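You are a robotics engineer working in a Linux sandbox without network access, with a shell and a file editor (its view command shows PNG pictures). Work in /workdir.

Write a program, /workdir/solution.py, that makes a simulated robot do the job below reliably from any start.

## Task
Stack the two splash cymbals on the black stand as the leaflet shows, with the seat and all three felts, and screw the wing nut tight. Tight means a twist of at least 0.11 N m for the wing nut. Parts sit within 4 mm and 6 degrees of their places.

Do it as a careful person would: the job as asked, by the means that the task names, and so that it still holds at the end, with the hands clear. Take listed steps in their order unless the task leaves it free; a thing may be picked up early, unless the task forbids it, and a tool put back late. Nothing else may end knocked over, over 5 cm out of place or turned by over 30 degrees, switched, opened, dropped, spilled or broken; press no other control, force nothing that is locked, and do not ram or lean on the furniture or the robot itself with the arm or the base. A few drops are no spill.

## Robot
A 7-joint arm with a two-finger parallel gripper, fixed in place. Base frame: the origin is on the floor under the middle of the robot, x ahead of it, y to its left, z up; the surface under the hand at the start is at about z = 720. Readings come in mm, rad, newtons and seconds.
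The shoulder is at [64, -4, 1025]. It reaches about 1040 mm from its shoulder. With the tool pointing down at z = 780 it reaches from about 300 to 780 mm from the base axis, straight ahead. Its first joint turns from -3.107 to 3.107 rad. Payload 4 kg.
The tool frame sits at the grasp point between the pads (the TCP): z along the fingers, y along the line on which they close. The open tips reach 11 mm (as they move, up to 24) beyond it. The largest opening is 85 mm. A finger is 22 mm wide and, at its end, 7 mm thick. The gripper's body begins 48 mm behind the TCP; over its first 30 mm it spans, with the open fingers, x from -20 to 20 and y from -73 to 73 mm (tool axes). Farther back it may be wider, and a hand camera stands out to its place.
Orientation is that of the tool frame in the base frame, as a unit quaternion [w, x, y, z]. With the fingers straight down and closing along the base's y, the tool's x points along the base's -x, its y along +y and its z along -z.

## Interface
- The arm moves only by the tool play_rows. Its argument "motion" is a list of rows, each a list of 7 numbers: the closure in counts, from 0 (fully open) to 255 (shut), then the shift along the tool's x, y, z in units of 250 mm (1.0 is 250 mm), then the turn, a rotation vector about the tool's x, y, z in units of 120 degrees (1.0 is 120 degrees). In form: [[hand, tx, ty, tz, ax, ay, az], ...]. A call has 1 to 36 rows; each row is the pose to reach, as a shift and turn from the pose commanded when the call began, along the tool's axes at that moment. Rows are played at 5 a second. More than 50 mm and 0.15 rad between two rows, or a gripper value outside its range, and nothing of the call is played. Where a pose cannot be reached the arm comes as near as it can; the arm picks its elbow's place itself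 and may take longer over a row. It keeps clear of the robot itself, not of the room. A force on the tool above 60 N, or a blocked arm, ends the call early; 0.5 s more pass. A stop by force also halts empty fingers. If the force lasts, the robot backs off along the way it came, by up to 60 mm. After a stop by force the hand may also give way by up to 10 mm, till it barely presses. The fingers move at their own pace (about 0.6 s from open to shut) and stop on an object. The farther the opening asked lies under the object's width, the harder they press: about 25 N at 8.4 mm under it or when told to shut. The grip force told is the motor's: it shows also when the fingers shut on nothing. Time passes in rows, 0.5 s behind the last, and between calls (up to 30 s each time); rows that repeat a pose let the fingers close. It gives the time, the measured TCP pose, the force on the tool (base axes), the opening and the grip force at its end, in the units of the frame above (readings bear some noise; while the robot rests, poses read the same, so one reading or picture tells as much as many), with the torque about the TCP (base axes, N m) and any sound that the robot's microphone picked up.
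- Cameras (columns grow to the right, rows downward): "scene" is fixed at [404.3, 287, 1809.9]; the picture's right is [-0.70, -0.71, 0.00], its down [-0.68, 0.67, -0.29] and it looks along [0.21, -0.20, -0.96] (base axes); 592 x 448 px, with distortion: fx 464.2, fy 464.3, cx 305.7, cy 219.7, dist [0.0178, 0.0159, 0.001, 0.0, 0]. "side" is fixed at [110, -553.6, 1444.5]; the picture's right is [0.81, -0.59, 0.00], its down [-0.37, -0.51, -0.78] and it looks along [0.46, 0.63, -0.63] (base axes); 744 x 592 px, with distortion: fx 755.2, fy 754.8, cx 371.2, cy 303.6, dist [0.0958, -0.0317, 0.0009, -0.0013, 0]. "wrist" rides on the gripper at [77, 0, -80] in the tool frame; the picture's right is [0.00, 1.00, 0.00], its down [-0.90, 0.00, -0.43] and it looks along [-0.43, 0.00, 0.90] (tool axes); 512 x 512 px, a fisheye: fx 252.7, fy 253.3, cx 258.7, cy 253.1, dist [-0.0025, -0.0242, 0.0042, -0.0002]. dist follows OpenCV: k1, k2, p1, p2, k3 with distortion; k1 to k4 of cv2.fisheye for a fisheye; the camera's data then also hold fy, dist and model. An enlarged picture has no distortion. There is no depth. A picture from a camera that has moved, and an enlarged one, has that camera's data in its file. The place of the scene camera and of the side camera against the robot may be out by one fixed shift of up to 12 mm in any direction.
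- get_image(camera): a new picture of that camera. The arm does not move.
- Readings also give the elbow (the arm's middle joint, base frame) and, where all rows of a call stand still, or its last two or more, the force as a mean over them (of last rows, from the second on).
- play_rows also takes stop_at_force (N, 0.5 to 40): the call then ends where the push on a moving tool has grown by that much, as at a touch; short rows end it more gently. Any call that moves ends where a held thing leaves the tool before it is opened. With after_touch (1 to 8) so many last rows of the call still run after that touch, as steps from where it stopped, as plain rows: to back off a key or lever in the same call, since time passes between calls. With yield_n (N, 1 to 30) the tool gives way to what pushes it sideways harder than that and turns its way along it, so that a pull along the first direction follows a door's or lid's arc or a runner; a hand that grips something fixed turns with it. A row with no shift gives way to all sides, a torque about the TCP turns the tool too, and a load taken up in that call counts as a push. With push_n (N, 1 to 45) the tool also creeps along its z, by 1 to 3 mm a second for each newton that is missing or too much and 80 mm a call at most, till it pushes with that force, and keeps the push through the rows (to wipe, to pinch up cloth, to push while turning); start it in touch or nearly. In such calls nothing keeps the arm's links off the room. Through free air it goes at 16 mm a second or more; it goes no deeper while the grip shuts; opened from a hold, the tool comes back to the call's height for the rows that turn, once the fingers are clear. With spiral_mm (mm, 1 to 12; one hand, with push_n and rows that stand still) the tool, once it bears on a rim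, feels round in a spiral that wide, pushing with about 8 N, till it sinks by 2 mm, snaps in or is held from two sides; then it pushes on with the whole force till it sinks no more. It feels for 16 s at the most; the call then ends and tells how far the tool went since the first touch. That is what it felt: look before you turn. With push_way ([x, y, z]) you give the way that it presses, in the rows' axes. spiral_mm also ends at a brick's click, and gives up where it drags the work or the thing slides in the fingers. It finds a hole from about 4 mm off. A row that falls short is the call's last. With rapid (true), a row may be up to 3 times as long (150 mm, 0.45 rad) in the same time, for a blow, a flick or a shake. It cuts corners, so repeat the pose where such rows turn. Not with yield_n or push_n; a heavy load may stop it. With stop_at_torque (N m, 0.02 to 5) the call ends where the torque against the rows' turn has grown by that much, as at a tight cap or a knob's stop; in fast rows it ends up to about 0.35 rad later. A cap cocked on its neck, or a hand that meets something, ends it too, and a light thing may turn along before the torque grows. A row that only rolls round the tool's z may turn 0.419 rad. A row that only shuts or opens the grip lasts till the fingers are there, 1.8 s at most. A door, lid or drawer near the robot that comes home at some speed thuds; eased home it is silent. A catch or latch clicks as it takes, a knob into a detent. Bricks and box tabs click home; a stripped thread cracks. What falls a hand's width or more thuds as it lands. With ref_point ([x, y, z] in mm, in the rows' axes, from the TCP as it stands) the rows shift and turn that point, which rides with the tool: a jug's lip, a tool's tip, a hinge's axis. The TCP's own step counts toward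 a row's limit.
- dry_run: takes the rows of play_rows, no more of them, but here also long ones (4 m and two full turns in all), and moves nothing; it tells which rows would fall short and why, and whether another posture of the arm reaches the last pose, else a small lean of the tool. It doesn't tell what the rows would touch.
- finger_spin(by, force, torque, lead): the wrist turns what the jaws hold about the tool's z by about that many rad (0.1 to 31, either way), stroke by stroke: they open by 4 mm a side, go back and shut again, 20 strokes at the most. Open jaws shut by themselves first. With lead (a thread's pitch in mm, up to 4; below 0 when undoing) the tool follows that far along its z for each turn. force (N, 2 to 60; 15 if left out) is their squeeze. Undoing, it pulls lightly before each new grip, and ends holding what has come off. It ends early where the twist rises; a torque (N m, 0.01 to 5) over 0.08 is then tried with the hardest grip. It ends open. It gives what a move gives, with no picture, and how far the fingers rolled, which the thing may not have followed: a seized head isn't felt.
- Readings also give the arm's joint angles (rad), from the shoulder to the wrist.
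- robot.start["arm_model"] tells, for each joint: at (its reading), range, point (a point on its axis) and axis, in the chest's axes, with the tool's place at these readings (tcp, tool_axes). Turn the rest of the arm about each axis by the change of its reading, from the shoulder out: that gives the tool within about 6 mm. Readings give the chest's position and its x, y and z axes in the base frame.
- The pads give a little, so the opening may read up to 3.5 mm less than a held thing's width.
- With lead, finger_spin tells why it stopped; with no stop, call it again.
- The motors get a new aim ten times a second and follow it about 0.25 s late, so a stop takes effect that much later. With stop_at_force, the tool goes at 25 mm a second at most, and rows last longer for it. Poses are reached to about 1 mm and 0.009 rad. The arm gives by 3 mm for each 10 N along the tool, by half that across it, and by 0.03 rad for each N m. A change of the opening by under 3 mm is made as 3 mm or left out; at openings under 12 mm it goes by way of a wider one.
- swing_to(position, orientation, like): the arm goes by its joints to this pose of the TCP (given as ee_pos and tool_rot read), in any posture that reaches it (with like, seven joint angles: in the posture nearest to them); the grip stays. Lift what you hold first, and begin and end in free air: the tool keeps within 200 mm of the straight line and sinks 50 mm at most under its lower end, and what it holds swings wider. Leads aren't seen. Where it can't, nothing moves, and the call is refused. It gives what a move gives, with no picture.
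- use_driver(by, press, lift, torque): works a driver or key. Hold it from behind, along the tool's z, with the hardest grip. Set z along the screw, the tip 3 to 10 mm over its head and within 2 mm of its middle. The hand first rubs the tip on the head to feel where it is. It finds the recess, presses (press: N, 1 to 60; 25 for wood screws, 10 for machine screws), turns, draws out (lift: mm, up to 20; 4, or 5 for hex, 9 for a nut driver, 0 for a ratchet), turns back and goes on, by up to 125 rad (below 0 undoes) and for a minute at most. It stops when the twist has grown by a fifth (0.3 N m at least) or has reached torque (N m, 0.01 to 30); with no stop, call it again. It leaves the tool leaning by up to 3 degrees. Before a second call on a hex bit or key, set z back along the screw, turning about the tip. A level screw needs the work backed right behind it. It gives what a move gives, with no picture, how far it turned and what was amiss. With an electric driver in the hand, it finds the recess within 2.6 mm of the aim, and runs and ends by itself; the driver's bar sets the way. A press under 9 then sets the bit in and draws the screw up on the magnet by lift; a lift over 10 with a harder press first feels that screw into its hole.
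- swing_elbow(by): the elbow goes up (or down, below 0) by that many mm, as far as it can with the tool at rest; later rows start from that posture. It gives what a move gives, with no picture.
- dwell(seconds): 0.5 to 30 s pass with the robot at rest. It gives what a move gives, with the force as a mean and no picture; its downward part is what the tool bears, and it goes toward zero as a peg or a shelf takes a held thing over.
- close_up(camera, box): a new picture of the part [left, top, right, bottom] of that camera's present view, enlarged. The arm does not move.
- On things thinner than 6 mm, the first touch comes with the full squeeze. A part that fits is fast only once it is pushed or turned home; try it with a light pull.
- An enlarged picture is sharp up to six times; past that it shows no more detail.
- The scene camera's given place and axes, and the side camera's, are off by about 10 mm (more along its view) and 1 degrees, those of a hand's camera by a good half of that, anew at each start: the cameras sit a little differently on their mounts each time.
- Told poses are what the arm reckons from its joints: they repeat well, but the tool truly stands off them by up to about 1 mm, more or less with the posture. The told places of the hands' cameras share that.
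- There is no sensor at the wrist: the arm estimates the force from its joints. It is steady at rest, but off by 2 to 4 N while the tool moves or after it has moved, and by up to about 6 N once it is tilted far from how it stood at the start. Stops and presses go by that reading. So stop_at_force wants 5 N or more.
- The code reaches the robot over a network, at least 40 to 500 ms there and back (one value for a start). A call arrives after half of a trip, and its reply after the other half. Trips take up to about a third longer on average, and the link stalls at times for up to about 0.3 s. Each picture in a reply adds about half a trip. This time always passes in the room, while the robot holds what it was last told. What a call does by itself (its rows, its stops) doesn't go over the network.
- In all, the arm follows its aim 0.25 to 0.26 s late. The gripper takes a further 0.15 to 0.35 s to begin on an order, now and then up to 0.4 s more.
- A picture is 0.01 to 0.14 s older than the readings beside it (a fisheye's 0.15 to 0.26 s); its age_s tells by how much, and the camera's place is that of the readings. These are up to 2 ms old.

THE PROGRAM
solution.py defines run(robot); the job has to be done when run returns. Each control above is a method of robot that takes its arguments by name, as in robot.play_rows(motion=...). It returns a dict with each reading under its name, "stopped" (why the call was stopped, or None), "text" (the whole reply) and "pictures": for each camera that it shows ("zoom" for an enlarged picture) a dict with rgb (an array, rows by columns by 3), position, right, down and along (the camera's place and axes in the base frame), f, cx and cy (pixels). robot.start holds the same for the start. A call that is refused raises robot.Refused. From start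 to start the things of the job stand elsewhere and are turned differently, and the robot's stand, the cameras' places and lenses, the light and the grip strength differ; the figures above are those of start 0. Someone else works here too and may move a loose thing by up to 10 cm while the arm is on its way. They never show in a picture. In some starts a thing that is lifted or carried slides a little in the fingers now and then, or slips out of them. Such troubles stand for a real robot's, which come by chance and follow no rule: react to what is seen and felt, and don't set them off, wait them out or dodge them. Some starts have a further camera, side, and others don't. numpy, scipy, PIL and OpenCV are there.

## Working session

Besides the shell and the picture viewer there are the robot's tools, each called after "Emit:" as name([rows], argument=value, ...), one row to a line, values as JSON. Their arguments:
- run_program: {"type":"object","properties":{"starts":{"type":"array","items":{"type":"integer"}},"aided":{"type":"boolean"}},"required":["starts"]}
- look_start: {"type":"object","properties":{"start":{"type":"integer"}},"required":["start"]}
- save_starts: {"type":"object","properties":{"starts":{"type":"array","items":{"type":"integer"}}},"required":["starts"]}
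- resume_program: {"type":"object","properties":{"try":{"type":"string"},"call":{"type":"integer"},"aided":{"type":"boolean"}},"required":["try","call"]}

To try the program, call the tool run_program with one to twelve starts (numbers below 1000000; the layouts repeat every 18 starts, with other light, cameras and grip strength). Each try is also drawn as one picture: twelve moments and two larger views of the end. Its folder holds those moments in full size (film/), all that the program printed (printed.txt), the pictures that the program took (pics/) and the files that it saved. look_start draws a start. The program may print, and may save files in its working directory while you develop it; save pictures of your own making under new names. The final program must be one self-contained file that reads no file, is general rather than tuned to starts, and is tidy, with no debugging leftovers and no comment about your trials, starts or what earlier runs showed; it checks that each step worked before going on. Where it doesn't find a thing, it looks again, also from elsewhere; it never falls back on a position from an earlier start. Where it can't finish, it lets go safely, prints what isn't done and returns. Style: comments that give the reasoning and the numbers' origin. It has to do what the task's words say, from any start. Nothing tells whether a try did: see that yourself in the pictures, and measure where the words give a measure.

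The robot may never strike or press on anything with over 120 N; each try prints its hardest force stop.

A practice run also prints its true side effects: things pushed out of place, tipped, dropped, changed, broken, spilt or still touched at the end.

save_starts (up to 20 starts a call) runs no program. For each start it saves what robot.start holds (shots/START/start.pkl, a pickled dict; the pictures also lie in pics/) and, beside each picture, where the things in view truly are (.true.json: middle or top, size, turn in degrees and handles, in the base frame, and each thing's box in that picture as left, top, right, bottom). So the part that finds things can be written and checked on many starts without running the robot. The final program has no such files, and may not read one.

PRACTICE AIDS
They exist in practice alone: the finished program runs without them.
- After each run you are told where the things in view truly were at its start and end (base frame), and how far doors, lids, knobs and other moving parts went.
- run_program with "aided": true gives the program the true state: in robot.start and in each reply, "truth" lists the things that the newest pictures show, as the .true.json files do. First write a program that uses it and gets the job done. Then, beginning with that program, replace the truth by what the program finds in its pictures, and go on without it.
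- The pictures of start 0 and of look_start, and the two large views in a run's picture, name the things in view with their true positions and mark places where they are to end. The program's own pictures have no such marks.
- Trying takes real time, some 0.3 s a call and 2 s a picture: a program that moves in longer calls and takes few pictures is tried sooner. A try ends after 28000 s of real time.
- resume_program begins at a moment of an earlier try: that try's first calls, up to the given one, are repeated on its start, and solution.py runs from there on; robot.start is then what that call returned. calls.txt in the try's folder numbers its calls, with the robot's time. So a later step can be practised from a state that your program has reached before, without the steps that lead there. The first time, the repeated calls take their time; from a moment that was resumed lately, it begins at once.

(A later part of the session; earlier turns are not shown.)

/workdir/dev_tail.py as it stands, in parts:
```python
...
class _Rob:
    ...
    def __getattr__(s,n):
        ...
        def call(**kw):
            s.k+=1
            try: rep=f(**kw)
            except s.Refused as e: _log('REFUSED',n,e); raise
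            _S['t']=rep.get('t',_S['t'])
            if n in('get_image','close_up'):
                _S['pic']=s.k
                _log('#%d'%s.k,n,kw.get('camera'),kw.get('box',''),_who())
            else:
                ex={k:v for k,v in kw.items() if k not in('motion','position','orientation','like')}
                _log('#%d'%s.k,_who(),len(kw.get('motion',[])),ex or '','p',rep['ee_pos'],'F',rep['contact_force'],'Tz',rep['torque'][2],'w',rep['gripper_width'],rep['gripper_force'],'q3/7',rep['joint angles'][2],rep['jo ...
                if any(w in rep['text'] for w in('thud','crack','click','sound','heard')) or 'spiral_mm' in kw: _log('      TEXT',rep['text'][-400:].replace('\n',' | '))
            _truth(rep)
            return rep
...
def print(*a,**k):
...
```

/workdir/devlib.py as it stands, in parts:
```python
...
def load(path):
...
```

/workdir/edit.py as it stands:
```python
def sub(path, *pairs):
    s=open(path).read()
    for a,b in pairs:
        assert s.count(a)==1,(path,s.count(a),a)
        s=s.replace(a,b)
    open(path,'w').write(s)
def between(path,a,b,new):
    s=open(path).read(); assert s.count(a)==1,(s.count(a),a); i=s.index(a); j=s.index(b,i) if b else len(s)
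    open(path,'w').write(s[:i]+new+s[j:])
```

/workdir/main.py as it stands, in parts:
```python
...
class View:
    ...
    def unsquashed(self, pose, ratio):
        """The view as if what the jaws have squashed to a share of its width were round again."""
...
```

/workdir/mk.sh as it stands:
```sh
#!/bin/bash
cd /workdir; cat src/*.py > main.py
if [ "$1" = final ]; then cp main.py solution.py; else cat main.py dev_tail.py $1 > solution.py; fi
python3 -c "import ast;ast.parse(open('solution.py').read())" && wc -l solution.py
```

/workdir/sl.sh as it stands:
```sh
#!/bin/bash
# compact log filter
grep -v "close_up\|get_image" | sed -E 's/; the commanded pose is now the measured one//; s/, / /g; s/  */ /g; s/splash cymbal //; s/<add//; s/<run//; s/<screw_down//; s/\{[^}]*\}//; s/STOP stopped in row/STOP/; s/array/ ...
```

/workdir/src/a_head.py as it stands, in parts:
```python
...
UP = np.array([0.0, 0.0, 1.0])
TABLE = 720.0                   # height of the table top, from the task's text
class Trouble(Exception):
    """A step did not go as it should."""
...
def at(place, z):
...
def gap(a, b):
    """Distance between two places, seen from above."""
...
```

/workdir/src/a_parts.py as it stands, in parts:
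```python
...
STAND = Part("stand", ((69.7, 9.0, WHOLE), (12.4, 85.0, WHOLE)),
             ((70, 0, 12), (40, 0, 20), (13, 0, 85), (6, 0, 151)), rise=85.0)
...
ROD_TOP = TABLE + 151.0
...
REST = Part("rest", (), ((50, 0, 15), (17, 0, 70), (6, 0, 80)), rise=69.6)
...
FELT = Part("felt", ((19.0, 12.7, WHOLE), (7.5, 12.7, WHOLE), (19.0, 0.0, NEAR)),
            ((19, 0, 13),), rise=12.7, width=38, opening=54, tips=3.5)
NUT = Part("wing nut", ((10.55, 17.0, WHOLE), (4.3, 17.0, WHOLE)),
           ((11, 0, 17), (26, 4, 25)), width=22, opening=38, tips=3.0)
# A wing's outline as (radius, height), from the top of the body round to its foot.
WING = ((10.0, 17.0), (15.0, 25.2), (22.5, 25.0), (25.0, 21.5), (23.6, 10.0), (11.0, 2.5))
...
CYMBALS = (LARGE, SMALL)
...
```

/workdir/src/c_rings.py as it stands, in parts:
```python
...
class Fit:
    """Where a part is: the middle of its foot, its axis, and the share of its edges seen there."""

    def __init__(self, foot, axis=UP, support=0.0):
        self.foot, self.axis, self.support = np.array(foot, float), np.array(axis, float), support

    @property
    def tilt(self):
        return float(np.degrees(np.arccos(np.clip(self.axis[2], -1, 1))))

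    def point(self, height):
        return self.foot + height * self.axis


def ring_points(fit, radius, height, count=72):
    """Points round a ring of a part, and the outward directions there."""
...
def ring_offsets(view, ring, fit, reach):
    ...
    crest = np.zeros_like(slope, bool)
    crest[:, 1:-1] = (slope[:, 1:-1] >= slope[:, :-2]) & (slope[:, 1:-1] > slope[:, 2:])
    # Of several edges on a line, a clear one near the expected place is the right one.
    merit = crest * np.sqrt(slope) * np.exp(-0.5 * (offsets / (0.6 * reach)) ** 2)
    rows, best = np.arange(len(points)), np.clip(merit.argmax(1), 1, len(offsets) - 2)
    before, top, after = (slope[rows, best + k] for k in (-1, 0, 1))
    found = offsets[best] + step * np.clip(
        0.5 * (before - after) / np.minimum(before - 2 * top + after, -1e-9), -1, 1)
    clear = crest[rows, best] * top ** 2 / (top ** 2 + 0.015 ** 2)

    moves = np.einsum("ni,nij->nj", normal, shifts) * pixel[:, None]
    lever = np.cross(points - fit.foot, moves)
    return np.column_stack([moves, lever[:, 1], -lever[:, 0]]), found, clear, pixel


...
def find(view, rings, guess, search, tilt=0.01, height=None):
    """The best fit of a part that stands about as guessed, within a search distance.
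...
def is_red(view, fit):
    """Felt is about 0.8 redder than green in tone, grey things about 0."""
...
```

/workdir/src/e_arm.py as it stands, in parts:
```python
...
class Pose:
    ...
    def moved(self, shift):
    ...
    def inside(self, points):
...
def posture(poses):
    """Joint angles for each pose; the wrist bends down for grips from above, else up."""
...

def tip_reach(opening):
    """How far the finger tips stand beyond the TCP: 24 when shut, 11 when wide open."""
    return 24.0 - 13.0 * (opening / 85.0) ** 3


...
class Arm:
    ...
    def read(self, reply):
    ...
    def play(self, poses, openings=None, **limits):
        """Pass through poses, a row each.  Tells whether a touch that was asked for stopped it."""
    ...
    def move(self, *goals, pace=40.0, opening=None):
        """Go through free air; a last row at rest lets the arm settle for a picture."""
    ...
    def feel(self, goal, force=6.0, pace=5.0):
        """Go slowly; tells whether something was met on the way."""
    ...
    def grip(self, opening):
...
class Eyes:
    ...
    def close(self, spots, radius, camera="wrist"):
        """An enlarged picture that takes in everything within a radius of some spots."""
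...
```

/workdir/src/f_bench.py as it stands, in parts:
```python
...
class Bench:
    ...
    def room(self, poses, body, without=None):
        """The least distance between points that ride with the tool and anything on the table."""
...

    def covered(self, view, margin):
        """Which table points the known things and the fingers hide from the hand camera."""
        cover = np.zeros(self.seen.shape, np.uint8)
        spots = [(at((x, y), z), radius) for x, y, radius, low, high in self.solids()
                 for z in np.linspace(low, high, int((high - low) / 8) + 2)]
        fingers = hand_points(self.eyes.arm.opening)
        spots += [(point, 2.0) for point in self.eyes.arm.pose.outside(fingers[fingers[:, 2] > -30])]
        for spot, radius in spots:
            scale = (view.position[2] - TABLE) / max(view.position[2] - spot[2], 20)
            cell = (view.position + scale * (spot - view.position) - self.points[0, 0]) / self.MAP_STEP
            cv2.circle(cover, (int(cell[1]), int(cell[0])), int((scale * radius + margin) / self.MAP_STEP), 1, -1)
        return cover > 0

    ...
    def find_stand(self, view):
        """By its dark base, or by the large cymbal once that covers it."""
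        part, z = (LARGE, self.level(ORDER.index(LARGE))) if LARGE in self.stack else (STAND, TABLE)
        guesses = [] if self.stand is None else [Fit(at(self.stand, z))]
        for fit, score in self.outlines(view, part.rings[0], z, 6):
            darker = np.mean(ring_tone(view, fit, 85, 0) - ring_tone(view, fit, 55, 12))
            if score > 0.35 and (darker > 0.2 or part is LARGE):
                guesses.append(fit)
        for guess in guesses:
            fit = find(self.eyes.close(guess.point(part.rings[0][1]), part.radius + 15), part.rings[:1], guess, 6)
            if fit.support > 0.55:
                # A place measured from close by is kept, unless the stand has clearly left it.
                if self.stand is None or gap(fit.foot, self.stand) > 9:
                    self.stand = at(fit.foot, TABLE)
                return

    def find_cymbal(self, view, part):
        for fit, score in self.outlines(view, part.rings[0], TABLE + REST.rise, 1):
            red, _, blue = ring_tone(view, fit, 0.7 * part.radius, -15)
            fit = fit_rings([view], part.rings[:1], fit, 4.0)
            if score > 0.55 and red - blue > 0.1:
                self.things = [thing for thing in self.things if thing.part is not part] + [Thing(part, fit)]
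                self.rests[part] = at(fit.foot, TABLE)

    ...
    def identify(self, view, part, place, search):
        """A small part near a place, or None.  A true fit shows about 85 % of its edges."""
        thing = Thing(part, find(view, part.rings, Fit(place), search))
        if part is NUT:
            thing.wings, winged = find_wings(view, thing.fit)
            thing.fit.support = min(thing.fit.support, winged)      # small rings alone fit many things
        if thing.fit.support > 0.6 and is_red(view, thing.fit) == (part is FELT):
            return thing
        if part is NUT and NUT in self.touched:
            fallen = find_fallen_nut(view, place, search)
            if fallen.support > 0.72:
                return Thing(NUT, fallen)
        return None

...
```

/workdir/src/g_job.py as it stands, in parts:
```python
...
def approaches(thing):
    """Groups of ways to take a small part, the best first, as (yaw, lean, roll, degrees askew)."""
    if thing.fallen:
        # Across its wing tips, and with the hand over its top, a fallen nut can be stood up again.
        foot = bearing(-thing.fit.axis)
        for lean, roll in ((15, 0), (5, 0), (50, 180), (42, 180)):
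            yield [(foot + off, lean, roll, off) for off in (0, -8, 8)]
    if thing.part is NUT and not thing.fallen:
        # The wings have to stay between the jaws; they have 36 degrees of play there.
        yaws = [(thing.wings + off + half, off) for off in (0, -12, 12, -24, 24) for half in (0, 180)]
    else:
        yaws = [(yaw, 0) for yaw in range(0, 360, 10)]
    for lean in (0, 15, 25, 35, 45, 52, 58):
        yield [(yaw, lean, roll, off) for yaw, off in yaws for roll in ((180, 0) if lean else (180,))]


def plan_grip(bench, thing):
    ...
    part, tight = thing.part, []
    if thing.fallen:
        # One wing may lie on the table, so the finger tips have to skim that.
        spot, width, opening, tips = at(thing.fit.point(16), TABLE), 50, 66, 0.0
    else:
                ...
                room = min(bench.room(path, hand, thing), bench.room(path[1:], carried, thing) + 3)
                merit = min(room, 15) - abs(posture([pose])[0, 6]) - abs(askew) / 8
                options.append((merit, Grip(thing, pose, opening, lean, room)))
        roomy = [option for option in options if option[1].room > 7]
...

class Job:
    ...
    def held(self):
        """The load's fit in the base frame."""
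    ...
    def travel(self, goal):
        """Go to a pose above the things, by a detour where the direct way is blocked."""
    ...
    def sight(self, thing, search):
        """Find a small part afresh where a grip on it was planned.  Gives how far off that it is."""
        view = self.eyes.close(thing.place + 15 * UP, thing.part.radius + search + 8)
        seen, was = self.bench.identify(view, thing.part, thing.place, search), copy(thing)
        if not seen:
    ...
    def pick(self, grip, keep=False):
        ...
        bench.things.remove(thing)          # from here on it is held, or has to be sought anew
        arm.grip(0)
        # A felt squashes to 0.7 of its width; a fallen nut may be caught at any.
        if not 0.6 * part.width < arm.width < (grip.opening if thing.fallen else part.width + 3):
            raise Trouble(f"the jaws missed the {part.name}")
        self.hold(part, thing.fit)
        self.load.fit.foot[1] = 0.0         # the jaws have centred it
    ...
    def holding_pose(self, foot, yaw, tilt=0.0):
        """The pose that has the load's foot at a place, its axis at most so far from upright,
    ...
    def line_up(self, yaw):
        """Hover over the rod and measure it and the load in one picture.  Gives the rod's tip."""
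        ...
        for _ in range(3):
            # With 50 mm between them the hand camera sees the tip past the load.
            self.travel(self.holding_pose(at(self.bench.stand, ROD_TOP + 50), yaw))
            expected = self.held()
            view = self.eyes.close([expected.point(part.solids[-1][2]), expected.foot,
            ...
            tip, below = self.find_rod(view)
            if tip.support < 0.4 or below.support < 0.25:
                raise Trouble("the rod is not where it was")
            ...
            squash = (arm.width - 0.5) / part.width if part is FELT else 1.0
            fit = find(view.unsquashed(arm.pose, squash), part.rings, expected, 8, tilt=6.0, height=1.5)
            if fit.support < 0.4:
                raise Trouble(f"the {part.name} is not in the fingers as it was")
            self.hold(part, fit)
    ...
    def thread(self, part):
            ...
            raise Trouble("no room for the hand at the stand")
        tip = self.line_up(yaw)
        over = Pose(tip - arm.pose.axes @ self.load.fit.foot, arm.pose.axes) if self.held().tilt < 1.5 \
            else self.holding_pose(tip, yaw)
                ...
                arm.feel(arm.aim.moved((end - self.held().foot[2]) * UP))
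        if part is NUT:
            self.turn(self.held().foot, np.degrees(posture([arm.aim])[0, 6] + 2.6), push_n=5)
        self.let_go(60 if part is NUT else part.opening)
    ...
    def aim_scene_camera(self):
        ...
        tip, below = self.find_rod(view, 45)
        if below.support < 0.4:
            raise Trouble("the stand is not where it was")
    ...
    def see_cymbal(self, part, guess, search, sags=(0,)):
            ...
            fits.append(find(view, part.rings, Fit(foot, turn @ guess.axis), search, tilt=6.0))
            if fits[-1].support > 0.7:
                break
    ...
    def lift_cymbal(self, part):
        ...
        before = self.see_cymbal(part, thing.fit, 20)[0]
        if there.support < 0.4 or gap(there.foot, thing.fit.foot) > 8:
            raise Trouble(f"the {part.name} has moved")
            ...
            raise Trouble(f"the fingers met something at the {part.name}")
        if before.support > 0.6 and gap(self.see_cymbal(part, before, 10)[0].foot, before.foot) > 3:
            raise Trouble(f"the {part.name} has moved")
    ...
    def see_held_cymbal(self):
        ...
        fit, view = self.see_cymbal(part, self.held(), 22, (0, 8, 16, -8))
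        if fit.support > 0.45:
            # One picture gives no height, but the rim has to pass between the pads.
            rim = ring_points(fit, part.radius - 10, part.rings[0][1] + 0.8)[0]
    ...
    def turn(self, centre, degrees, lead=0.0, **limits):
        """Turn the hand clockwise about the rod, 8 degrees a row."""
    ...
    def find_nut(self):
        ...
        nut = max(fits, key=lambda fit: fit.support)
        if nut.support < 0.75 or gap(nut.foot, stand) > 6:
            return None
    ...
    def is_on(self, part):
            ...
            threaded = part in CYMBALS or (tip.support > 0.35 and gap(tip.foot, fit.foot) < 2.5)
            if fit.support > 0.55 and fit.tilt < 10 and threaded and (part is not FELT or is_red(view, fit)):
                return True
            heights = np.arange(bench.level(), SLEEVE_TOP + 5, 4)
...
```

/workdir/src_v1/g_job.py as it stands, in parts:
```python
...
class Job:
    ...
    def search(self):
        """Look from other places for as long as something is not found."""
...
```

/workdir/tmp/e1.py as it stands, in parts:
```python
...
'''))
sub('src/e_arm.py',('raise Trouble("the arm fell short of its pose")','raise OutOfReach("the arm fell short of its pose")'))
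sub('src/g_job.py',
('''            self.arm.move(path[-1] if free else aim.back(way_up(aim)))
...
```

```bash
cd /workdir; cat > tmp/e2.py <<'EOF'
import sys; sys.path.insert(0,'/workdir')
from edit import *
sub('src/c_rings.py',('    clear = crest[rows, best] * top ** 2 / (top ** 2 + 0.015 ** 2)\n','    clear = crest[rows, best] * top ** 2 / (top ** 2 + 0.03 ** 2)       # the grain gives slopes of about 0.015\n'),
('''    """Where a part is: the middle of its foot, its axis, and the share of its edges seen there."""
''','''    """Where a part is: the middle of its foot, its axis, and the share of its edges seen there.
    That support is 0.6 to 0.95 for a part in plain view, and up to 0.35 where there is none."""
'''))
sub('src/f_bench.py',
('            if fit.support > 0.55:\n','            if fit.support > 0.45:\n'),
('            if score > 0.55 and red - blue > 0.1:\n','''            on_stack = self.stand is not None and gap(fit.foot, self.stand) < STAND.radius + REST.radius
            if score > 0.55 and red - blue > 0.1 and not on_stack:
'''),
('''        """A small part near a place, or None.  A true fit shows about 85 % of its edges."""
''','''        """A small part near a place, or None."""
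'''),
('        if thing.fit.support > 0.6 and is_red','        if thing.fit.support > 0.55 and is_red'),
('''    def covered(self, view, margin):
''','''    def shows(self, thing, pose):
        """Whether nothing stands between a small part and the hand camera at a pose."""
        sight_lines = np.linspace(CAMERA, pose.inside(ring_points(Fit(thing.place), 15, 12, 6)[0]), 80)
        return self.room([pose], sight_lines.reshape(-1, 3), thing) > 0

    def covered(self, view, margin):
'''))
sub('src/e_arm.py',('''def tip_reach(opening):
''','''CAMERA = np.array([[77.0, 0.0, -80.0]])     # the hand camera's place in the tool frame


def tip_reach(opening):
'''))
sub('src/g_job.py',
('''                merit = min(room, 15) - abs(posture([pose])[0, 6]) - abs(askew) / 8
''','''                merit = min(room, 15) + 8 * bench.shows(thing, pose) - abs(posture([pose])[0, 6]) - abs(askew) / 8
'''),
('''        view = self.eyes.close(thing.place + 15 * UP, thing.part.radius + search + 8)
''','''        if not self.bench.shows(thing, self.arm.pose):
            return np.zeros(3)
        view = self.eyes.close(thing.place + 15 * UP, thing.part.radius + search + 8)
'''),
('''        arm.grip(0)
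        # A felt squashes to 0.7 of its width; a fallen nut may be caught at any.
        if not 0.6 * part.width < arm.width < (grip.opening if thing.fallen else part.width + 3):
            raise Trouble(f"the jaws missed the {part.name}")
''','''        if thing.fallen:
            # Slowly, and no farther than for the full squeeze: wings that slip would shoot the nut out.
            arm.play([arm.aim] * 9, SPAN + np.array([9, 6, 3, 0, -3, -6, -9, -9, -9]))
            caught = arm.width > SPAN - 5
        else:
            arm.grip(0)
            caught = 0.6 * part.width < arm.width < part.width + 3      # a felt squashes to 0.7 of its width
        if not caught:
            raise Trouble(f"the jaws missed the {part.name}")
'''),
('at(thing.fit.point(16), TABLE), 50, 66, 0.0','at(thing.fit.point(16), TABLE), SPAN, SPAN + 16, 0.0'),
('''            # With 50 mm between them the hand camera sees the tip past the load.
            self.travel(self.holding_pose(at(self.bench.stand, ROD_TOP + 50), yaw))
''','''            # From 50 mm above the tip and 10 mm behind it, the hand camera sees it past the load.
            hover = self.holding_pose(at(self.bench.stand, ROD_TOP + 50), yaw)
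            self.travel(hover.moved(-10 * hover.axes[:, 0]))
'''),
('if tip.support < 0.4 or below.support < 0.25:','if tip.support < 0.4 or below.support < 0.35:'),
('''            fit = find(view.unsquashed(arm.pose, squash), part.rings, expected, 8, tilt=6.0, height=1.5)
            if fit.support < 0.4:
''','''            # Its apparent size tells the height only roughly, so a slide has to show clearly to count.
            fit = max((find(view.unsquashed(arm.pose, squash), part.rings, Fit(expected.point(slide), expected.axis),
                            8, tilt=6.0, height=1.5) for slide in (0, 3, -3, 6, -6, 9)),
                      key=lambda fit: fit.support - 0.015 * abs(fit.foot[2] - expected.foot[2]))
            if fit.support < 0.5:
'''),
('if below.support < 0.4:','if below.support < 0.35:'),
('if fits[-1].support > 0.7:','if fits[-1].support > 0.65:'),
('if there.support < 0.4 or','if there.support < 0.35 or'),
('if before.support > 0.6 and','if before.support > 0.55 and'),
('        if fit.support > 0.45:\n','        if fit.support > 0.38:\n'),
('if nut.support < 0.75 or','if nut.support < 0.7 or'),
('''            if fit.support > 0.55 and fit.tilt < 10 and threaded and (part is not FELT or is_red(view, fit)):
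''','''            # Glare may take half of a cymbal's edges.
            clear = fit.support > (0.35 if part in CYMBALS else 0.45)
            if clear and fit.tilt < 10 and threaded and (part is not FELT or is_red(view, fit)):
'''))
between('src/g_job.py','''        tip = self.line_up(yaw)
''','''        if part is NUT:
            self.turn(self.held().foot''','''        caught = ROD_TOP - 3 if part is NUT else end + 8       # a part that stops higher is not on the rod
        for _ in range(3):
            tip = self.line_up(yaw)
            over = self.holding_pose(tip, yaw, 1.5 if self.held().tilt < 1.5 else 0.0)
            arm.move(over.moved(20 * UP), over.moved(6 * UP))
            arm.feel(over.moved((end - ROD_TOP) * UP))
            if self.held().foot[2] > caught and part is not FELT:      # a felt would slide in the fingers
                arm.play([arm.aim] * 2, push_n=8, spiral_mm=4)
                if end + 2 < self.held().foot[2] < ROD_TOP - 6:
                    arm.feel(arm.aim.moved((end - self.held().foot[2]) * UP))
            if self.held().foot[2] < caught:
                break
            arm.move(arm.aim.moved((ROD_TOP + 30 - self.held().foot[2]) * UP))
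        else:
            raise Trouble(f"the {part.name} does not go onto the rod")
''')
sub('src/a_parts.py',('''# A wing's outline''','''SPAN = 50.0                     # of the nut, over its wings
# A wing's outline'''))
EOF
python3 tmp/e2.py; grep -n "caught = ROD" -B8 -A22 src/g_job.py; ./mk.sh
```

```text
337-        arm = self.arm
338-        # A squashed felt does not pass the seat's sleeve; it drops home once it is let go there.
339-        # The nut slides 5.5 mm down the rod till its thread stops it.
340-        end = {SEAT: self.bench.level() + 0.5, FELT: SLEEVE_TOP + 1, NUT: ROD_TOP - 8}[part]
341-        # The nut starts with the wrist wound back, so that it gets most of a turn in one go.
342-        yaw = self.plan_yaw(at(self.bench.stand, end), ROD_TOP + 50 - end, wrist=2.6 if part is NUT else 0.0)
343-        if yaw is None:
344-            raise Trouble("no room for the hand at the stand")
345:        caught = ROD_TOP - 3 if part is NUT else end + 8       # a part that stops higher is not on the rod
346-        for _ in range(3):
347-            tip = self.line_up(yaw)
348-            over = self.holding_pose(tip, yaw, 1.5 if self.held().tilt < 1.5 else 0.0)
349-            arm.move(over.moved(20 * UP), over.moved(6 * UP))
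350-            arm.feel(over.moved((end - ROD_TOP) * UP))
351-            if self.held().foot[2] > caught and part is not FELT:      # a felt would slide in the fingers
352-                arm.play([arm.aim] * 2, push_n=8, spiral_mm=4)
353-                if end + 2 < self.held().foot[2] < ROD_TOP - 6:
354-                    arm.feel(arm.aim.moved((end - self.held().foot[2]) * UP))
355-            if self.held().foot[2] < caught:
356-                break
357-            arm.move(arm.aim.moved((ROD_TOP + 30 - self.held().foot[2]) * UP))
358-        else:
359-            raise Trouble(f"the {part.name} does not go onto the rod")
360-        if part is NUT:
361-            self.turn(self.held().foot, np.degrees(posture([arm.aim])[0, 6] + 2.6), push_n=5)
362-        self.let_go(60 if part is NUT else part.opening)
363-        arm.move(arm.aim.lifted(TRAVEL))
364-
365-    # ------------------------------------------------------------ the cymbals
366-
367-    @staticmethod
1714 solution.py
```

```bash
cd /workdir; python3 - <<'EOF'
from edit import *
sub('src/g_job.py',('self.holding_pose(tip, yaw, 1.5 if self.held().tilt < 1.5 else 0.0)','self.holding_pose(tip, yaw, 1.0)        # a measured tilt is good to a degree'))
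EOF
./mk.sh; cat > chk.py <<'EOF'
"""Summary of runs from their logs: chk.py 022"""
import re,sys,glob,numpy as np
for f in sorted(glob.glob(f'runs/{sys.argv[1]}_*/log.txt'),key=lambda f:int(re.search(r'start(\d+)',f).group(1))):
    t=open(f).read()
    P=[re.sub(r'; the commanded.*|\.  Looking again.|With the ','',l.split('PRINT ')[1])[:70]+'@'+l.split()[0] for l in t.split('\n') if 'PRINT' in l]
    print(f[5:-8],'spirals',t.count("'spiral_mm'"),'|',' | '.join(P[:8]), '...' if len(P)>8 else '', 'CRASH' if 'Traceback' in t else '')
EOF
```

```text
1714 solution.py
```

Emit:
run_program(starts=[58,59,60,61,62,63,64,65,66,67,68,69], aided=true)

```text
start 58: the program ran to its end; ended at 701 s after 366 calls; force stops 0; side effects: none; picture: runs/022_start58/film.png
truly, at the start (base frame, mm): cymbal stand middle [681.0, -7.0, 795.0], turned -95.0 degrees; cymbal seat middle [761.0, 128.0, 743.0], turned 107.0 degrees; cymbal felt middle [848.0, -40.0, 726.0], turned 19.0 degrees; large splash cymbal middle [717.0, 258.0, 780.0], turned -116.0 degrees; cymbal felt middle [545.0, 9.0, 726.0], turned -102.0 degrees; small splash cymbal middle [587.0, -208.0, 781.0], turned -96.0 degrees; cymbal felt middle [573.0, 208.0, 726.0], turned -6.0 degrees; wing nut middle [689.0, 141.0, 732.0], turned 153.0 degrees; cymbal rest middle [717.0, 258.0, 760.0], turned -116.0 degrees
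truly, at the end (base frame, mm): cymbal stand middle [682.0, -7.0, 795.0], turned -95.0 degrees; cymbal seat middle [682.0, -7.0, 828.0], turned 73.0 degrees; cymbal felt middle [681.0, -8.0, 833.0], turned 27.0 degrees; large splash cymbal middle [682.0, -7.0, 815.0], turned -116.0 degrees; cymbal felt middle [682.0, -7.0, 819.0], turned -112.0 degrees; small splash cymbal middle [681.0, -8.0, 831.0], turned -97.0 degrees; cymbal felt middle [682.0, -7.0, 847.0], turned -46.0 degrees; wing nut middle [682.0, -7.0, 866.0], turned -9.0 degrees; cymbal rest middle [587.0, -207.0, 760.0], turned -96.0 degrees
With the felt: the felt is no longer where it was.  Looking again.
The stack is complete and the wing nut is tight.

start 59: the program ran to its end; ended at 530 s after 358 calls; force stops 0; side effects: none; picture: runs/022_start59/film.png
truly, at the start (base frame, mm): cymbal stand middle [713.0, -32.0, 795.0], turned 106.0 degrees; cymbal seat middle [858.0, -122.0, 743.0], turned -100.0 degrees; cymbal felt middle [715.0, -161.0, 726.0], turned 95.0 degrees; large splash cymbal middle [732.0, 275.0, 780.0], turned -100.0 degrees; cymbal felt middle [534.0, -222.0, 726.0], turned 152.0 degrees; small splash cymbal middle [793.0, -330.0, 781.0], turned -101.0 degrees; cymbal felt middle [561.0, 18.0, 726.0], turned 112.0 degrees; wing nut middle [647.0, -217.0, 732.0], turned 53.0 degrees
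truly, at the end (base frame, mm): cymbal stand middle [713.0, -32.0, 795.0], turned 106.0 degrees; cymbal seat middle [713.0, -32.0, 828.0], turned -38.0 degrees; cymbal felt middle [715.0, -161.0, 726.0], turned 95.0 degrees; large splash cymbal middle [713.0, -32.0, 816.0], turned -100.0 degrees; cymbal felt middle [713.0, -33.0, 819.0], turned -168.0 degrees; small splash cymbal middle [793.0, -330.0, 781.0], turned -101.0 degrees; cymbal felt middle [542.0, 1.0, 726.0], turned 105.0 degrees; wing nut middle [647.0, -217.0, 732.0], turned 53.0 degrees
With the felt: the rod is not where it was.  Looking again.
With the felt: the rod is not where it was.  Looking again.
With the felt: the rod is not where it was.  Looking again.
With the felt: the rod is not where it was.  Looking again.
With the felt: the rod is not where it was.  Looking again.
With the felt: the rod is not where it was.  Looking again.
With the felt: the rod is not where it was.  Looking again.
With the felt: the rod is not where it was.  Looking again.
With the felt: the rod is not where it was.  Looking again.
With the felt: the rod is not where it was.  Looking again.
With the felt: the rod is not where it was.  Looking again.
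With the felt: the rod is not where it was.  Looking again.
Stopped: the felt could not be put on.  Not in place: felt, small cymbal, felt, wing nut.  The wing nut is not tight.

start 60: the program ran to its end; ended at 406 s after 387 calls; force stops 0; side effects: none; picture: runs/022_start60/film.png
truly, at the start (base frame, mm): cymbal stand middle [642.0, 75.0, 795.0], turned -103.0 degrees; cymbal seat middle [476.0, 37.0, 743.0], turned 171.0 degrees; cymbal felt middle [414.0, -95.0, 726.0], turned -23.0 degrees; large splash cymbal middle [630.0, 398.0, 780.0], turned -126.0 degrees; cymbal felt middle [479.0, -98.0, 726.0], turned -3.0 degrees; small splash cymbal middle [700.0, -224.0, 781.0], turned -78.0 degrees; cymbal felt middle [576.0, 242.0, 726.0], turned -25.0 degrees; wing nut middle [642.0, -99.0, 732.0], turned 129.0 degrees; cymbal rest middle [700.0, -224.0, 760.0], turned -78.0 degrees
truly, at the end (base frame, mm): cymbal stand middle [642.0, 75.0, 795.0], turned -103.0 degrees; cymbal seat middle [642.0, 75.0, 828.0], turned 171.0 degrees; cymbal felt middle [642.0, 75.0, 820.0], turned -9.0 degrees; large splash cymbal middle [537.0, 61.0, 783.0], turned 27.0 degrees; cymbal felt middle [479.0, -98.0, 726.0], turned -3.0 degrees; small splash cymbal middle [700.0, -224.0, 781.0], turned -78.0 degrees; cymbal felt middle [576.0, 242.0, 726.0], turned -25.0 degrees; wing nut middle [642.0, -99.0, 732.0], turned 129.0 degrees
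With the large cymbal: stopped in row 12: the held thing left the tool; the commanded pose is now the measured one.  Looking again.
With the large cymbal: the large cymbal is not on its rest.  Looking again.
With the large cymbal: the large cymbal is not on its rest.  Looking again.
With the large cymbal: the large cymbal is not on its rest.  Looking again.
With the large cymbal: the large cymbal is not on its rest.  Looking again.
With the large cymbal: the large cymbal is not on its rest.  Looking again.
With the large cymbal: the large cymbal is not on its rest.  Looking again.
With the large cymbal: the large cymbal is not on its rest.  Looking again.
With the large cymbal: the large cymbal is not on its rest.  Looking again.
With the large cymbal: the large cymbal is not on its rest.  Looking again.
With the large cymbal: the large cymbal is not on its rest.  Looking again.
With the large cymbal: the large cymbal is not on its rest.  Looking again.
Stopped: the large cymbal could not be put on.  Not in place: large cymbal, felt, small cymbal, felt, wing nut.  The wing nut is not tight.

start 61: the program ran to its end; ended at 645 s after 367 calls; force stops 0; side effects: none; picture: runs/022_start61/film.png
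truly, at the start (base frame, mm): cymbal stand middle [721.0, 21.0, 795.0], turned -75.0 degrees; cymbal seat middle [532.0, 287.0, 743.0], turned 95.0 degrees; cymbal felt middle [654.0, -151.0, 726.0], turned 170.0 degrees; large splash cymbal middle [666.0, 321.0, 780.0], turned -111.0 degrees; cymbal felt middle [738.0, -150.0, 726.0], turned -6.0 degrees; small splash cymbal middle [841.0, -268.0, 781.0], turned -89.0 degrees; cymbal felt middle [737.0, 193.0, 726.0], turned -162.0 degrees; wing nut middle [891.0, 19.0, 732.0], turned 173.0 degrees; cymbal rest middle [666.0, 321.0, 760.0], turned -111.0 degrees
truly, at the end (base frame, mm): cymbal stand middle [721.0, 20.0, 795.0], turned -75.0 degrees; cymbal seat middle [721.0, 20.0, 828.0], turned 67.0 degrees; cymbal felt middle [722.0, 20.0, 819.0], turned -173.0 degrees; large splash cymbal middle [720.0, 20.0, 815.0], turned -112.0 degrees; cymbal felt middle [720.0, 20.0, 833.0], turned -15.0 degrees; small splash cymbal middle [721.0, 20.0, 831.0], turned -89.0 degrees; cymbal felt middle [721.0, 20.0, 848.0], turned 147.0 degrees; wing nut middle [721.0, 20.0, 867.0], turned -16.0 degrees
The stack is complete and the wing nut is tight.

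start 62: the program ran to its end; ended at 629 s after 374 calls; force stops 0; side effects: none; picture: runs/022_start62/film.png
truly, at the start (base frame, mm): cymbal stand middle [633.0, 9.0, 795.0], turned -93.0 degrees; cymbal seat middle [468.0, -88.0, 743.0], turned 169.0 degrees; cymbal felt middle [604.0, 246.0, 726.0], turned 46.0 degrees; large splash cymbal middle [498.0, 246.0, 780.0], turned -72.0 degrees; cymbal felt middle [782.0, -108.0, 726.0], turned -118.0 degrees; small splash cymbal middle [570.0, -287.0, 781.0], turned -92.0 degrees; cymbal felt middle [675.0, -133.0, 726.0], turned 83.0 degrees; wing nut middle [333.0, -193.0, 732.0], turned 66.0 degrees; cymbal rest middle [498.0, 246.0, 760.0], turned -72.0 degrees
truly, at the end (base frame, mm): cymbal stand middle [632.0, 9.0, 795.0], turned -93.0 degrees; cymbal seat middle [633.0, 9.0, 828.0], turned 179.0 degrees; cymbal felt middle [633.0, 9.0, 833.0], turned 15.0 degrees; large splash cymbal middle [633.0, 10.0, 815.0], turned -87.0 degrees; cymbal felt middle [633.0, 9.0, 847.0], turned -79.0 degrees; small splash cymbal middle [632.0, 9.0, 831.0], turned -82.0 degrees; cymbal felt middle [633.0, 9.0, 819.0], turned 89.0 degrees; wing nut middle [632.0, 9.0, 866.0], turned 8.0 degrees; cymbal rest middle [498.0, 246.0, 760.0], turned -72.0 degrees
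With the wing nut: no wing nut is in sight and in reach.  Looking again.
With the wing nut: the held thing left the tool; the commanded pose is now the measured one.  Looking again.
The stack is complete and the wing nut is tight.

start 63: the program ran to its end; ended at 713 s after 329 calls; force stops 0; side effects: none; picture: runs/022_start63/film.png
truly, at the start (base frame, mm): cymbal stand middle [711.0, 27.0, 795.0], turned -98.0 degrees; cymbal seat middle [455.0, 236.0, 743.0], turned 101.0 degrees; cymbal felt middle [564.0, 67.0, 726.0], turned -95.0 degrees; large splash cymbal middle [517.0, 408.0, 780.0], turned -97.0 degrees; cymbal felt middle [555.0, -39.0, 726.0], turned 130.0 degrees; small splash cymbal middle [548.0, -189.0, 781.0], turned -81.0 degrees; cymbal felt middle [469.0, 30.0, 726.0], turned 131.0 degrees; wing nut middle [378.0, -103.0, 732.0], turned 129.0 degrees; cymbal rest middle [548.0, -189.0, 760.0], turned -81.0 degrees; cymbal rest middle [517.0, 408.0, 760.0], turned -97.0 degrees; leaflet middle [782.0, 345.0, 853.0], turned -84.0 degrees
truly, at the end (base frame, mm): cymbal stand middle [712.0, 27.0, 795.0], turned -98.0 degrees; cymbal seat middle [712.0, 27.0, 828.0], turned 69.0 degrees; cymbal felt middle [711.0, 27.0, 833.0], turned 123.0 degrees; large splash cymbal middle [711.0, 27.0, 815.0], turned -113.0 degrees; cymbal felt middle [712.0, 26.0, 847.0], turned 105.0 degrees; small splash cymbal middle [712.0, 26.0, 831.0], turned -82.0 degrees; cymbal felt middle [712.0, 27.0, 819.0], turned 123.0 degrees; wing nut middle [712.0, 27.0, 866.0], turned -64.0 degrees; cymbal rest middle [548.0, -189.0, 760.0], turned -81.0 degrees
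With the felt: the felt is no longer where it was.  Looking again.
With the felt: the rod is not where it was.  Looking again.
The stack is complete and the wing nut is tight.

start 64: the program ran to its end; ended at 639 s after 371 calls; force stops 0; side effects: none; picture: runs/022_start64/film.png
truly, at the start (base frame, mm): cymbal stand middle [689.0, -7.0, 795.0], turned 108.0 degrees; cymbal seat middle [718.0, 137.0, 743.0], turned -99.0 degrees; cymbal felt middle [464.0, -188.0, 726.0], turned 125.0 degrees; large splash cymbal middle [582.0, 310.0, 780.0], turned -97.0 degrees; cymbal felt middle [458.0, -53.0, 726.0], turned 167.0 degrees; small splash cymbal middle [751.0, -214.0, 781.0], turned -65.0 degrees; cymbal felt middle [632.0, -147.0, 726.0], turned -70.0 degrees; wing nut middle [511.0, 112.0, 732.0], turned -124.0 degrees
truly, at the end (base frame, mm): cymbal stand middle [691.0, -7.0, 795.0], turned 109.0 degrees; cymbal seat middle [691.0, -7.0, 828.0], turned 128.0 degrees; cymbal felt middle [690.0, -8.0, 833.0], turned 144.0 degrees; large splash cymbal middle [691.0, -8.0, 814.0], turned -128.0 degrees; cymbal felt middle [691.0, -7.0, 819.0], turned 174.0 degrees; small splash cymbal middle [690.0, -7.0, 830.0], turned -66.0 degrees; cymbal felt middle [691.0, -8.0, 847.0], turned 17.0 degrees; wing nut middle [691.0, -7.0, 866.0], turned -75.0 degrees
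With the wing nut: the fingers met something beside the wing nut.  Looking again.
The stack is complete and the wing nut is tight.

start 65: the program ran to its end; ended at 722 s after 360 calls; force stops 0; side effects: none; picture: runs/022_start65/film.png
truly, at the start (base frame, mm): cymbal stand middle [651.0, -36.0, 795.0], turned -97.0 degrees; cymbal seat middle [480.0, -145.0, 743.0], turned -117.0 degrees; cymbal felt middle [487.0, 35.0, 726.0], turned -144.0 degrees; large splash cymbal middle [620.0, 219.0, 780.0], turned -109.0 degrees; cymbal felt middle [835.0, -122.0, 726.0], turned 157.0 degrees; small splash cymbal middle [638.0, -361.0, 781.0], turned -101.0 degrees; cymbal felt middle [788.0, 81.0, 726.0], turned -139.0 degrees; wing nut middle [670.0, -194.0, 732.0], turned 111.0 degrees; cymbal rest middle [620.0, 219.0, 760.0], turned -109.0 degrees
truly, at the end (base frame, mm): cymbal stand middle [652.0, -36.0, 795.0], turned -97.0 degrees; cymbal seat middle [653.0, -36.0, 828.0], turned -98.0 degrees; cymbal felt middle [652.0, -36.0, 819.0], turned -136.0 degrees; large splash cymbal middle [652.0, -35.0, 815.0], turned -114.0 degrees; cymbal felt middle [652.0, -36.0, 833.0], turned -179.0 degrees; small splash cymbal middle [652.0, -37.0, 831.0], turned -97.0 degrees; cymbal felt middle [653.0, -36.0, 848.0], turned 165.0 degrees; wing nut middle [652.0, -36.0, 867.0], turned 107.0 degrees; cymbal rest middle [620.0, 219.0, 760.0], turned -109.0 degrees
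With the felt: the felt is no longer where it was.  Looking again.
The stack is complete and the wing nut is tight.

start 66: the program ran to its end; ended at 814 s after 448 calls; force stops 0; side effects: none; picture: runs/022_start66/film.png
truly, at the start (base frame, mm): cymbal stand middle [542.0, 72.0, 795.0], turned 179.0 degrees; cymbal seat middle [451.0, -49.0, 743.0], turned -31.0 degrees; cymbal felt middle [638.0, 226.0, 726.0], turned -47.0 degrees; large splash cymbal middle [562.0, 368.0, 780.0], turned -59.0 degrees; cymbal felt middle [720.0, 20.0, 726.0], turned 45.0 degrees; small splash cymbal middle [700.0, -276.0, 781.0], turned -70.0 degrees; cymbal felt middle [482.0, 187.0, 726.0], turned 15.0 degrees; wing nut middle [544.0, -240.0, 732.0], turned 16.0 degrees
truly, at the end (base frame, mm): cymbal stand middle [542.0, 72.0, 795.0], turned 179.0 degrees; cymbal seat middle [541.0, 72.0, 828.0], turned -12.0 degrees; cymbal felt middle [542.0, 72.0, 833.0], turned -148.0 degrees; large splash cymbal middle [540.0, 73.0, 815.0], turned -74.0 degrees; cymbal felt middle [541.0, 72.0, 847.0], turned 56.0 degrees; small splash cymbal middle [540.0, 71.0, 831.0], turned -56.0 degrees; cymbal felt middle [542.0, 72.0, 819.0], turned 7.0 degrees; wing nut middle [542.0, 72.0, 866.0], turned 20.0 degrees
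With the wing nut: stopped in row 8: the held thing left the tool; the commanded pose is now the measured one.  Looking again.
With the wing nut: stopped in row 4: the held thing left the tool; the commanded pose is now the measured one.  Looking again.
The stack is complete and the wing nut is tight.

start 67: the program ran to its end; ended at 829 s after 486 calls; force stops 0; side effects: none; picture: runs/022_start67/film.png
truly, at the start (base frame, mm): cymbal stand middle [729.0, 95.0, 795.0], turned -87.0 degrees; cymbal seat middle [720.0, 280.0, 743.0], turned 117.0 degrees; cymbal felt middle [659.0, -264.0, 726.0], turned 65.0 degrees; large splash cymbal middle [588.0, 357.0, 780.0], turned -71.0 degrees; cymbal felt middle [473.0, -99.0, 726.0], turned 109.0 degrees; small splash cymbal middle [538.0, -250.0, 781.0], turned -109.0 degrees; cymbal felt middle [511.0, 43.0, 726.0], turned 149.0 degrees; wing nut middle [610.0, 88.0, 732.0], turned -63.0 degrees; cymbal rest middle [538.0, -250.0, 760.0], turned -109.0 degrees
truly, at the end (base frame, mm): cymbal stand middle [730.0, 95.0, 795.0], turned -87.0 degrees; cymbal seat middle [730.0, 95.0, 828.0], turned 123.0 degrees; cymbal felt middle [731.0, 95.0, 847.0], turned 45.0 degrees; large splash cymbal middle [731.0, 95.0, 815.0], turned -71.0 degrees; cymbal felt middle [730.0, 95.0, 819.0], turned 130.0 degrees; small splash cymbal middle [730.0, 94.0, 831.0], turned -103.0 degrees; cymbal felt middle [730.0, 95.0, 833.0], turned 149.0 degrees; wing nut middle [730.0, 95.0, 866.0], turned -151.0 degrees; cymbal rest middle [539.0, -250.0, 760.0], turned -109.0 degrees
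With the felt: the held thing left the tool; the commanded pose is now the measured one.  Looking again.
With the wing nut: stopped in row 7: the held thing left the tool; the commanded pose is now the measured one.  Looking again.
With the wing nut: stopped in row 5: the held thing left the tool; the commanded pose is now the measured one.  Looking again.
The stack is complete and the wing nut is tight.

start 68: the program ran to its end; ended at 606 s after 300 calls; force stops 0; side effects: none; picture: runs/022_start68/film.png
truly, at the start (base frame, mm): cymbal stand middle [679.0, 18.0, 795.0], turned -29.0 degrees; cymbal seat middle [466.0, 206.0, 743.0], turned 69.0 degrees; cymbal felt middle [523.0, 76.0, 726.0], turned 167.0 degrees; large splash cymbal middle [580.0, 412.0, 780.0], turned -115.0 degrees; cymbal felt middle [488.0, -46.0, 726.0], turned 100.0 degrees; small splash cymbal middle [684.0, -201.0, 781.0], turned -75.0 degrees; cymbal felt middle [556.0, 173.0, 726.0], turned 65.0 degrees; wing nut middle [569.0, -208.0, 732.0], turned -141.0 degrees; cymbal rest middle [580.0, 412.0, 760.0], turned -115.0 degrees
truly, at the end (base frame, mm): cymbal stand middle [680.0, 18.0, 795.0], turned -29.0 degrees; cymbal seat middle [680.0, 18.0, 828.0], turned 38.0 degrees; cymbal felt middle [679.0, 17.0, 833.0], turned 163.0 degrees; large splash cymbal middle [679.0, 18.0, 815.0], turned -131.0 degrees; cymbal felt middle [679.0, 17.0, 819.0], turned 109.0 degrees; small splash cymbal middle [680.0, 17.0, 831.0], turned -75.0 degrees; cymbal felt middle [680.0, 18.0, 847.0], turned 48.0 degrees; wing nut middle [680.0, 18.0, 866.0], turned 75.0 degrees
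The stack is complete and the wing nut is tight.

start 69: the program ran to its end; ended at 737 s after 449 calls; force stops 0; side effects: none; picture: runs/022_start69/film.png
truly, at the start (base frame, mm): cymbal stand middle [595.0, -60.0, 795.0], turned -94.0 degrees; cymbal seat middle [568.0, 115.0, 743.0], turned 26.0 degrees; cymbal felt middle [752.0, -174.0, 726.0], turned 16.0 degrees; large splash cymbal middle [743.0, 255.0, 780.0], turned -83.0 degrees; cymbal felt middle [565.0, -181.0, 726.0], turned -164.0 degrees; small splash cymbal middle [627.0, -342.0, 781.0], turned -83.0 degrees; cymbal felt middle [728.0, -249.0, 726.0], turned -75.0 degrees; wing nut middle [777.0, -56.0, 732.0], turned 178.0 degrees
truly, at the end (base frame, mm): cymbal stand middle [594.0, -60.0, 795.0], turned -94.0 degrees; cymbal seat middle [594.0, -59.0, 828.0], turned 7.0 degrees; cymbal felt middle [594.0, -60.0, 847.0], turned 92.0 degrees; large splash cymbal middle [594.0, -59.0, 815.0], turned -84.0 degrees; cymbal felt middle [594.0, -60.0, 819.0], turned -149.0 degrees; small splash cymbal middle [594.0, -60.0, 831.0], turned -79.0 degrees; cymbal felt middle [594.0, -60.0, 833.0], turned -52.0 degrees; wing nut middle [594.0, -60.0, 866.0], turned -12.0 degrees
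The stack is complete and the wing nut is tight.
```

```bash
cd /workdir; for s in 59 63; do grep -B2 "PRINT.*rod is not" runs/022_start$s/log.txt | head -7 | W=130 ./sl.sh; done; n=$(grep -n "PRINT With the large" runs/022_start60/log.txt | head -1 | cut -d: -f1); sed -n $((n-12)),$((n+3))p runs/022_start60/log.txt | W=150 ./sl.sh; grep -B8 "PRINT.*fingers met" runs/022_start64/log.txt | W=150 ./sl.sh; python3 -c "
import glob,re
from PIL import Image
t=open('runs/022_start59/log.txt').read().split('rod is not')[0]
n=re.findall(r'FIND (f\d+)',t)[-2]
fs=[glob.glob('runs/022_start59/'+n+'*')[0],sorted(glob.glob('runs/022_start60/pics/*_wrist.png'))[-1]]
ims=[Image.open(f).resize((600,600)) for f in fs]
M=Image.new('RGB',(1200,600))
for i,im in enumerate(ims): M.paste(im,(i*600,0))
M.save('tmp/m.png')
"
```

```text
 203.4 FIND f073 find_rod<line_up<thread large [703.8 -33.6 825.7] d [-8.8 0.3 0. ] tilt 3.7 sup 0.67
 203.4 FIND f074 find_rod<line_up<thread tip [706.7 -36.5 871. ] d [ 3. -2.9 0. ] tilt 0.0 sup 0.30
 203.4 PRINT With the felt: the
--
 231.8 FIND f079 find_rod<line_up<thread large [703.5 -33.6 825.7] d [-9.1 0.3 0. ] tilt 3.8 sup 0.67
 231.8 FIND f080 find_rod<line_up<thread tip [706.3 -31.4 871. ] d [2.8 2.2 0. ] tilt 0.0 sup 0.31
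 231.8 PRINT With the felt: the
 203.8 FIND f057 find_rod<line_up<thread large [702.1 26.6 825.7] d [-8.5 0.4 0. ] tilt 3.6 sup 0.70
 203.8 FIND f058 find_rod<line_up<thread tip [705.2 27.1 871. ] d [3. 0.5 0. ] tilt 0.0 sup 0.35
 203.8 PRINT With the felt: the
 111.1 FIND f041 see_cymbal<lift_cymbal large [631.3 396.3 789.6] d [0.1 0.1 0. ] tilt 0.8 sup 0.91
 115.8 #63 lift_cymbal 11 p [542.3 441.3 792.0] F [0.2 -0.3 -0.2] Tz 0.21 w 1.6 17.8 q3/7 0.04 2.21 
 115.8 TRUE large [630.0 398.0 783.0] tilt 12 yaw -126.0 [748.0 818.0]
 117.7 #64 move<lift_cymbal 6 p [542.7 440.6 816.2] F [1.1 -0.4 -4.0] Tz 0.07 w 1.6 18.2 q3/7 0.038 2.217 
 117.7 TRUE large [630.0 398.0 805.0] tilt 13 yaw -126.0 [768.0 843.0]
 120.0 #65 move<lift_cymbal 8 p [542.9 441.4 940.0] F [1.2 -1.1 -3.7] Tz 0.17 w 1.6 17.8 q3/7 0.023 2.34 
 120.0 TRUE large [632.0 398.0 928.0] tilt 13 yaw -126.0 [890.0 967.0]
 123.0 #66 move<lay_cymbal 12 p [556.8 121.6 930.1] F [2.0 -0.2 -1.3] Tz 0.09 w 0.0 19.4 q3/7 0.199 1.55 STOP 12: the held thing left the tool
 123.0 TRUE cymbal seat [642.0 74.0 828.0] tilt 0 yaw 169.0 [805.0 851.0]
 123.0 TRUE cymbal felt [642.0 74.0 820.0] tilt 0 yaw -11.0 [813.0 826.0]
 123.0 TRUE large [585.0 61.0 815.0] tilt 63 yaw 38.0 [706.0 923.0]
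 123.0 PRINT With the large cymbal: stopped in row 12: the held thing left the tool. Looking again.
 124.3 #67 grip<withdraw 3 p [556.8 121.6 930.2] F [1.6 0.3 -1.1] Tz 0.06 w 0.0 20.1 q3/7 0.199 1.552 
 124.3 TRUE cymbal seat [642.0 75.0 828.0] tilt 2 yaw 171.0 [805.0 852.0]
 124.3 TRUE cymbal felt [642.0 75.0 820.0] tilt 2 yaw -9.0 [813.0 827.0]
 288.9 #171 grip<let_go<thread 3 p [687.9 -8.3 888.2] F [1.0 -0.7 0.8] Tz 0.06 w 60.8 0.0 q3/7 0.902 -2.22 
 290.1 #172 move<thread 3 p [693.2 -10.0 934.9] F [0.3 0.8 1.4] Tz -0.04 w 60.8 0.0 q3/7 0.909 -2.253 
 290.1 NUT (([690.5 -6. 862.3]) 0.86 44.0)
 290.1 IS_ON wing nut True
 297.5 #174 swing<travel 0 p [691.7 -6.9 936.3] F [1.2 0.0 -1.5] Tz 0.02 w 60.8 0.1 q3/7 0.021 0.007 
 299.5 #175 grip 3 p [691.7 -6.9 936.4] F [1.1 0.0 -1.4] Tz 0.02 w 70.8 0.0 q3/7 0.023 0.007 
 301.9 #176 feel 9  p [691.4 -7.2 901.3] F [-2.2 2.5 1.2] Tz 0.11 w 70.8 0.1 q3/7 0.021 0.007 STOP 9 F
 301.9 PRINT With the wing nut: the fingers met something beside the wing nut. Looking again.
```

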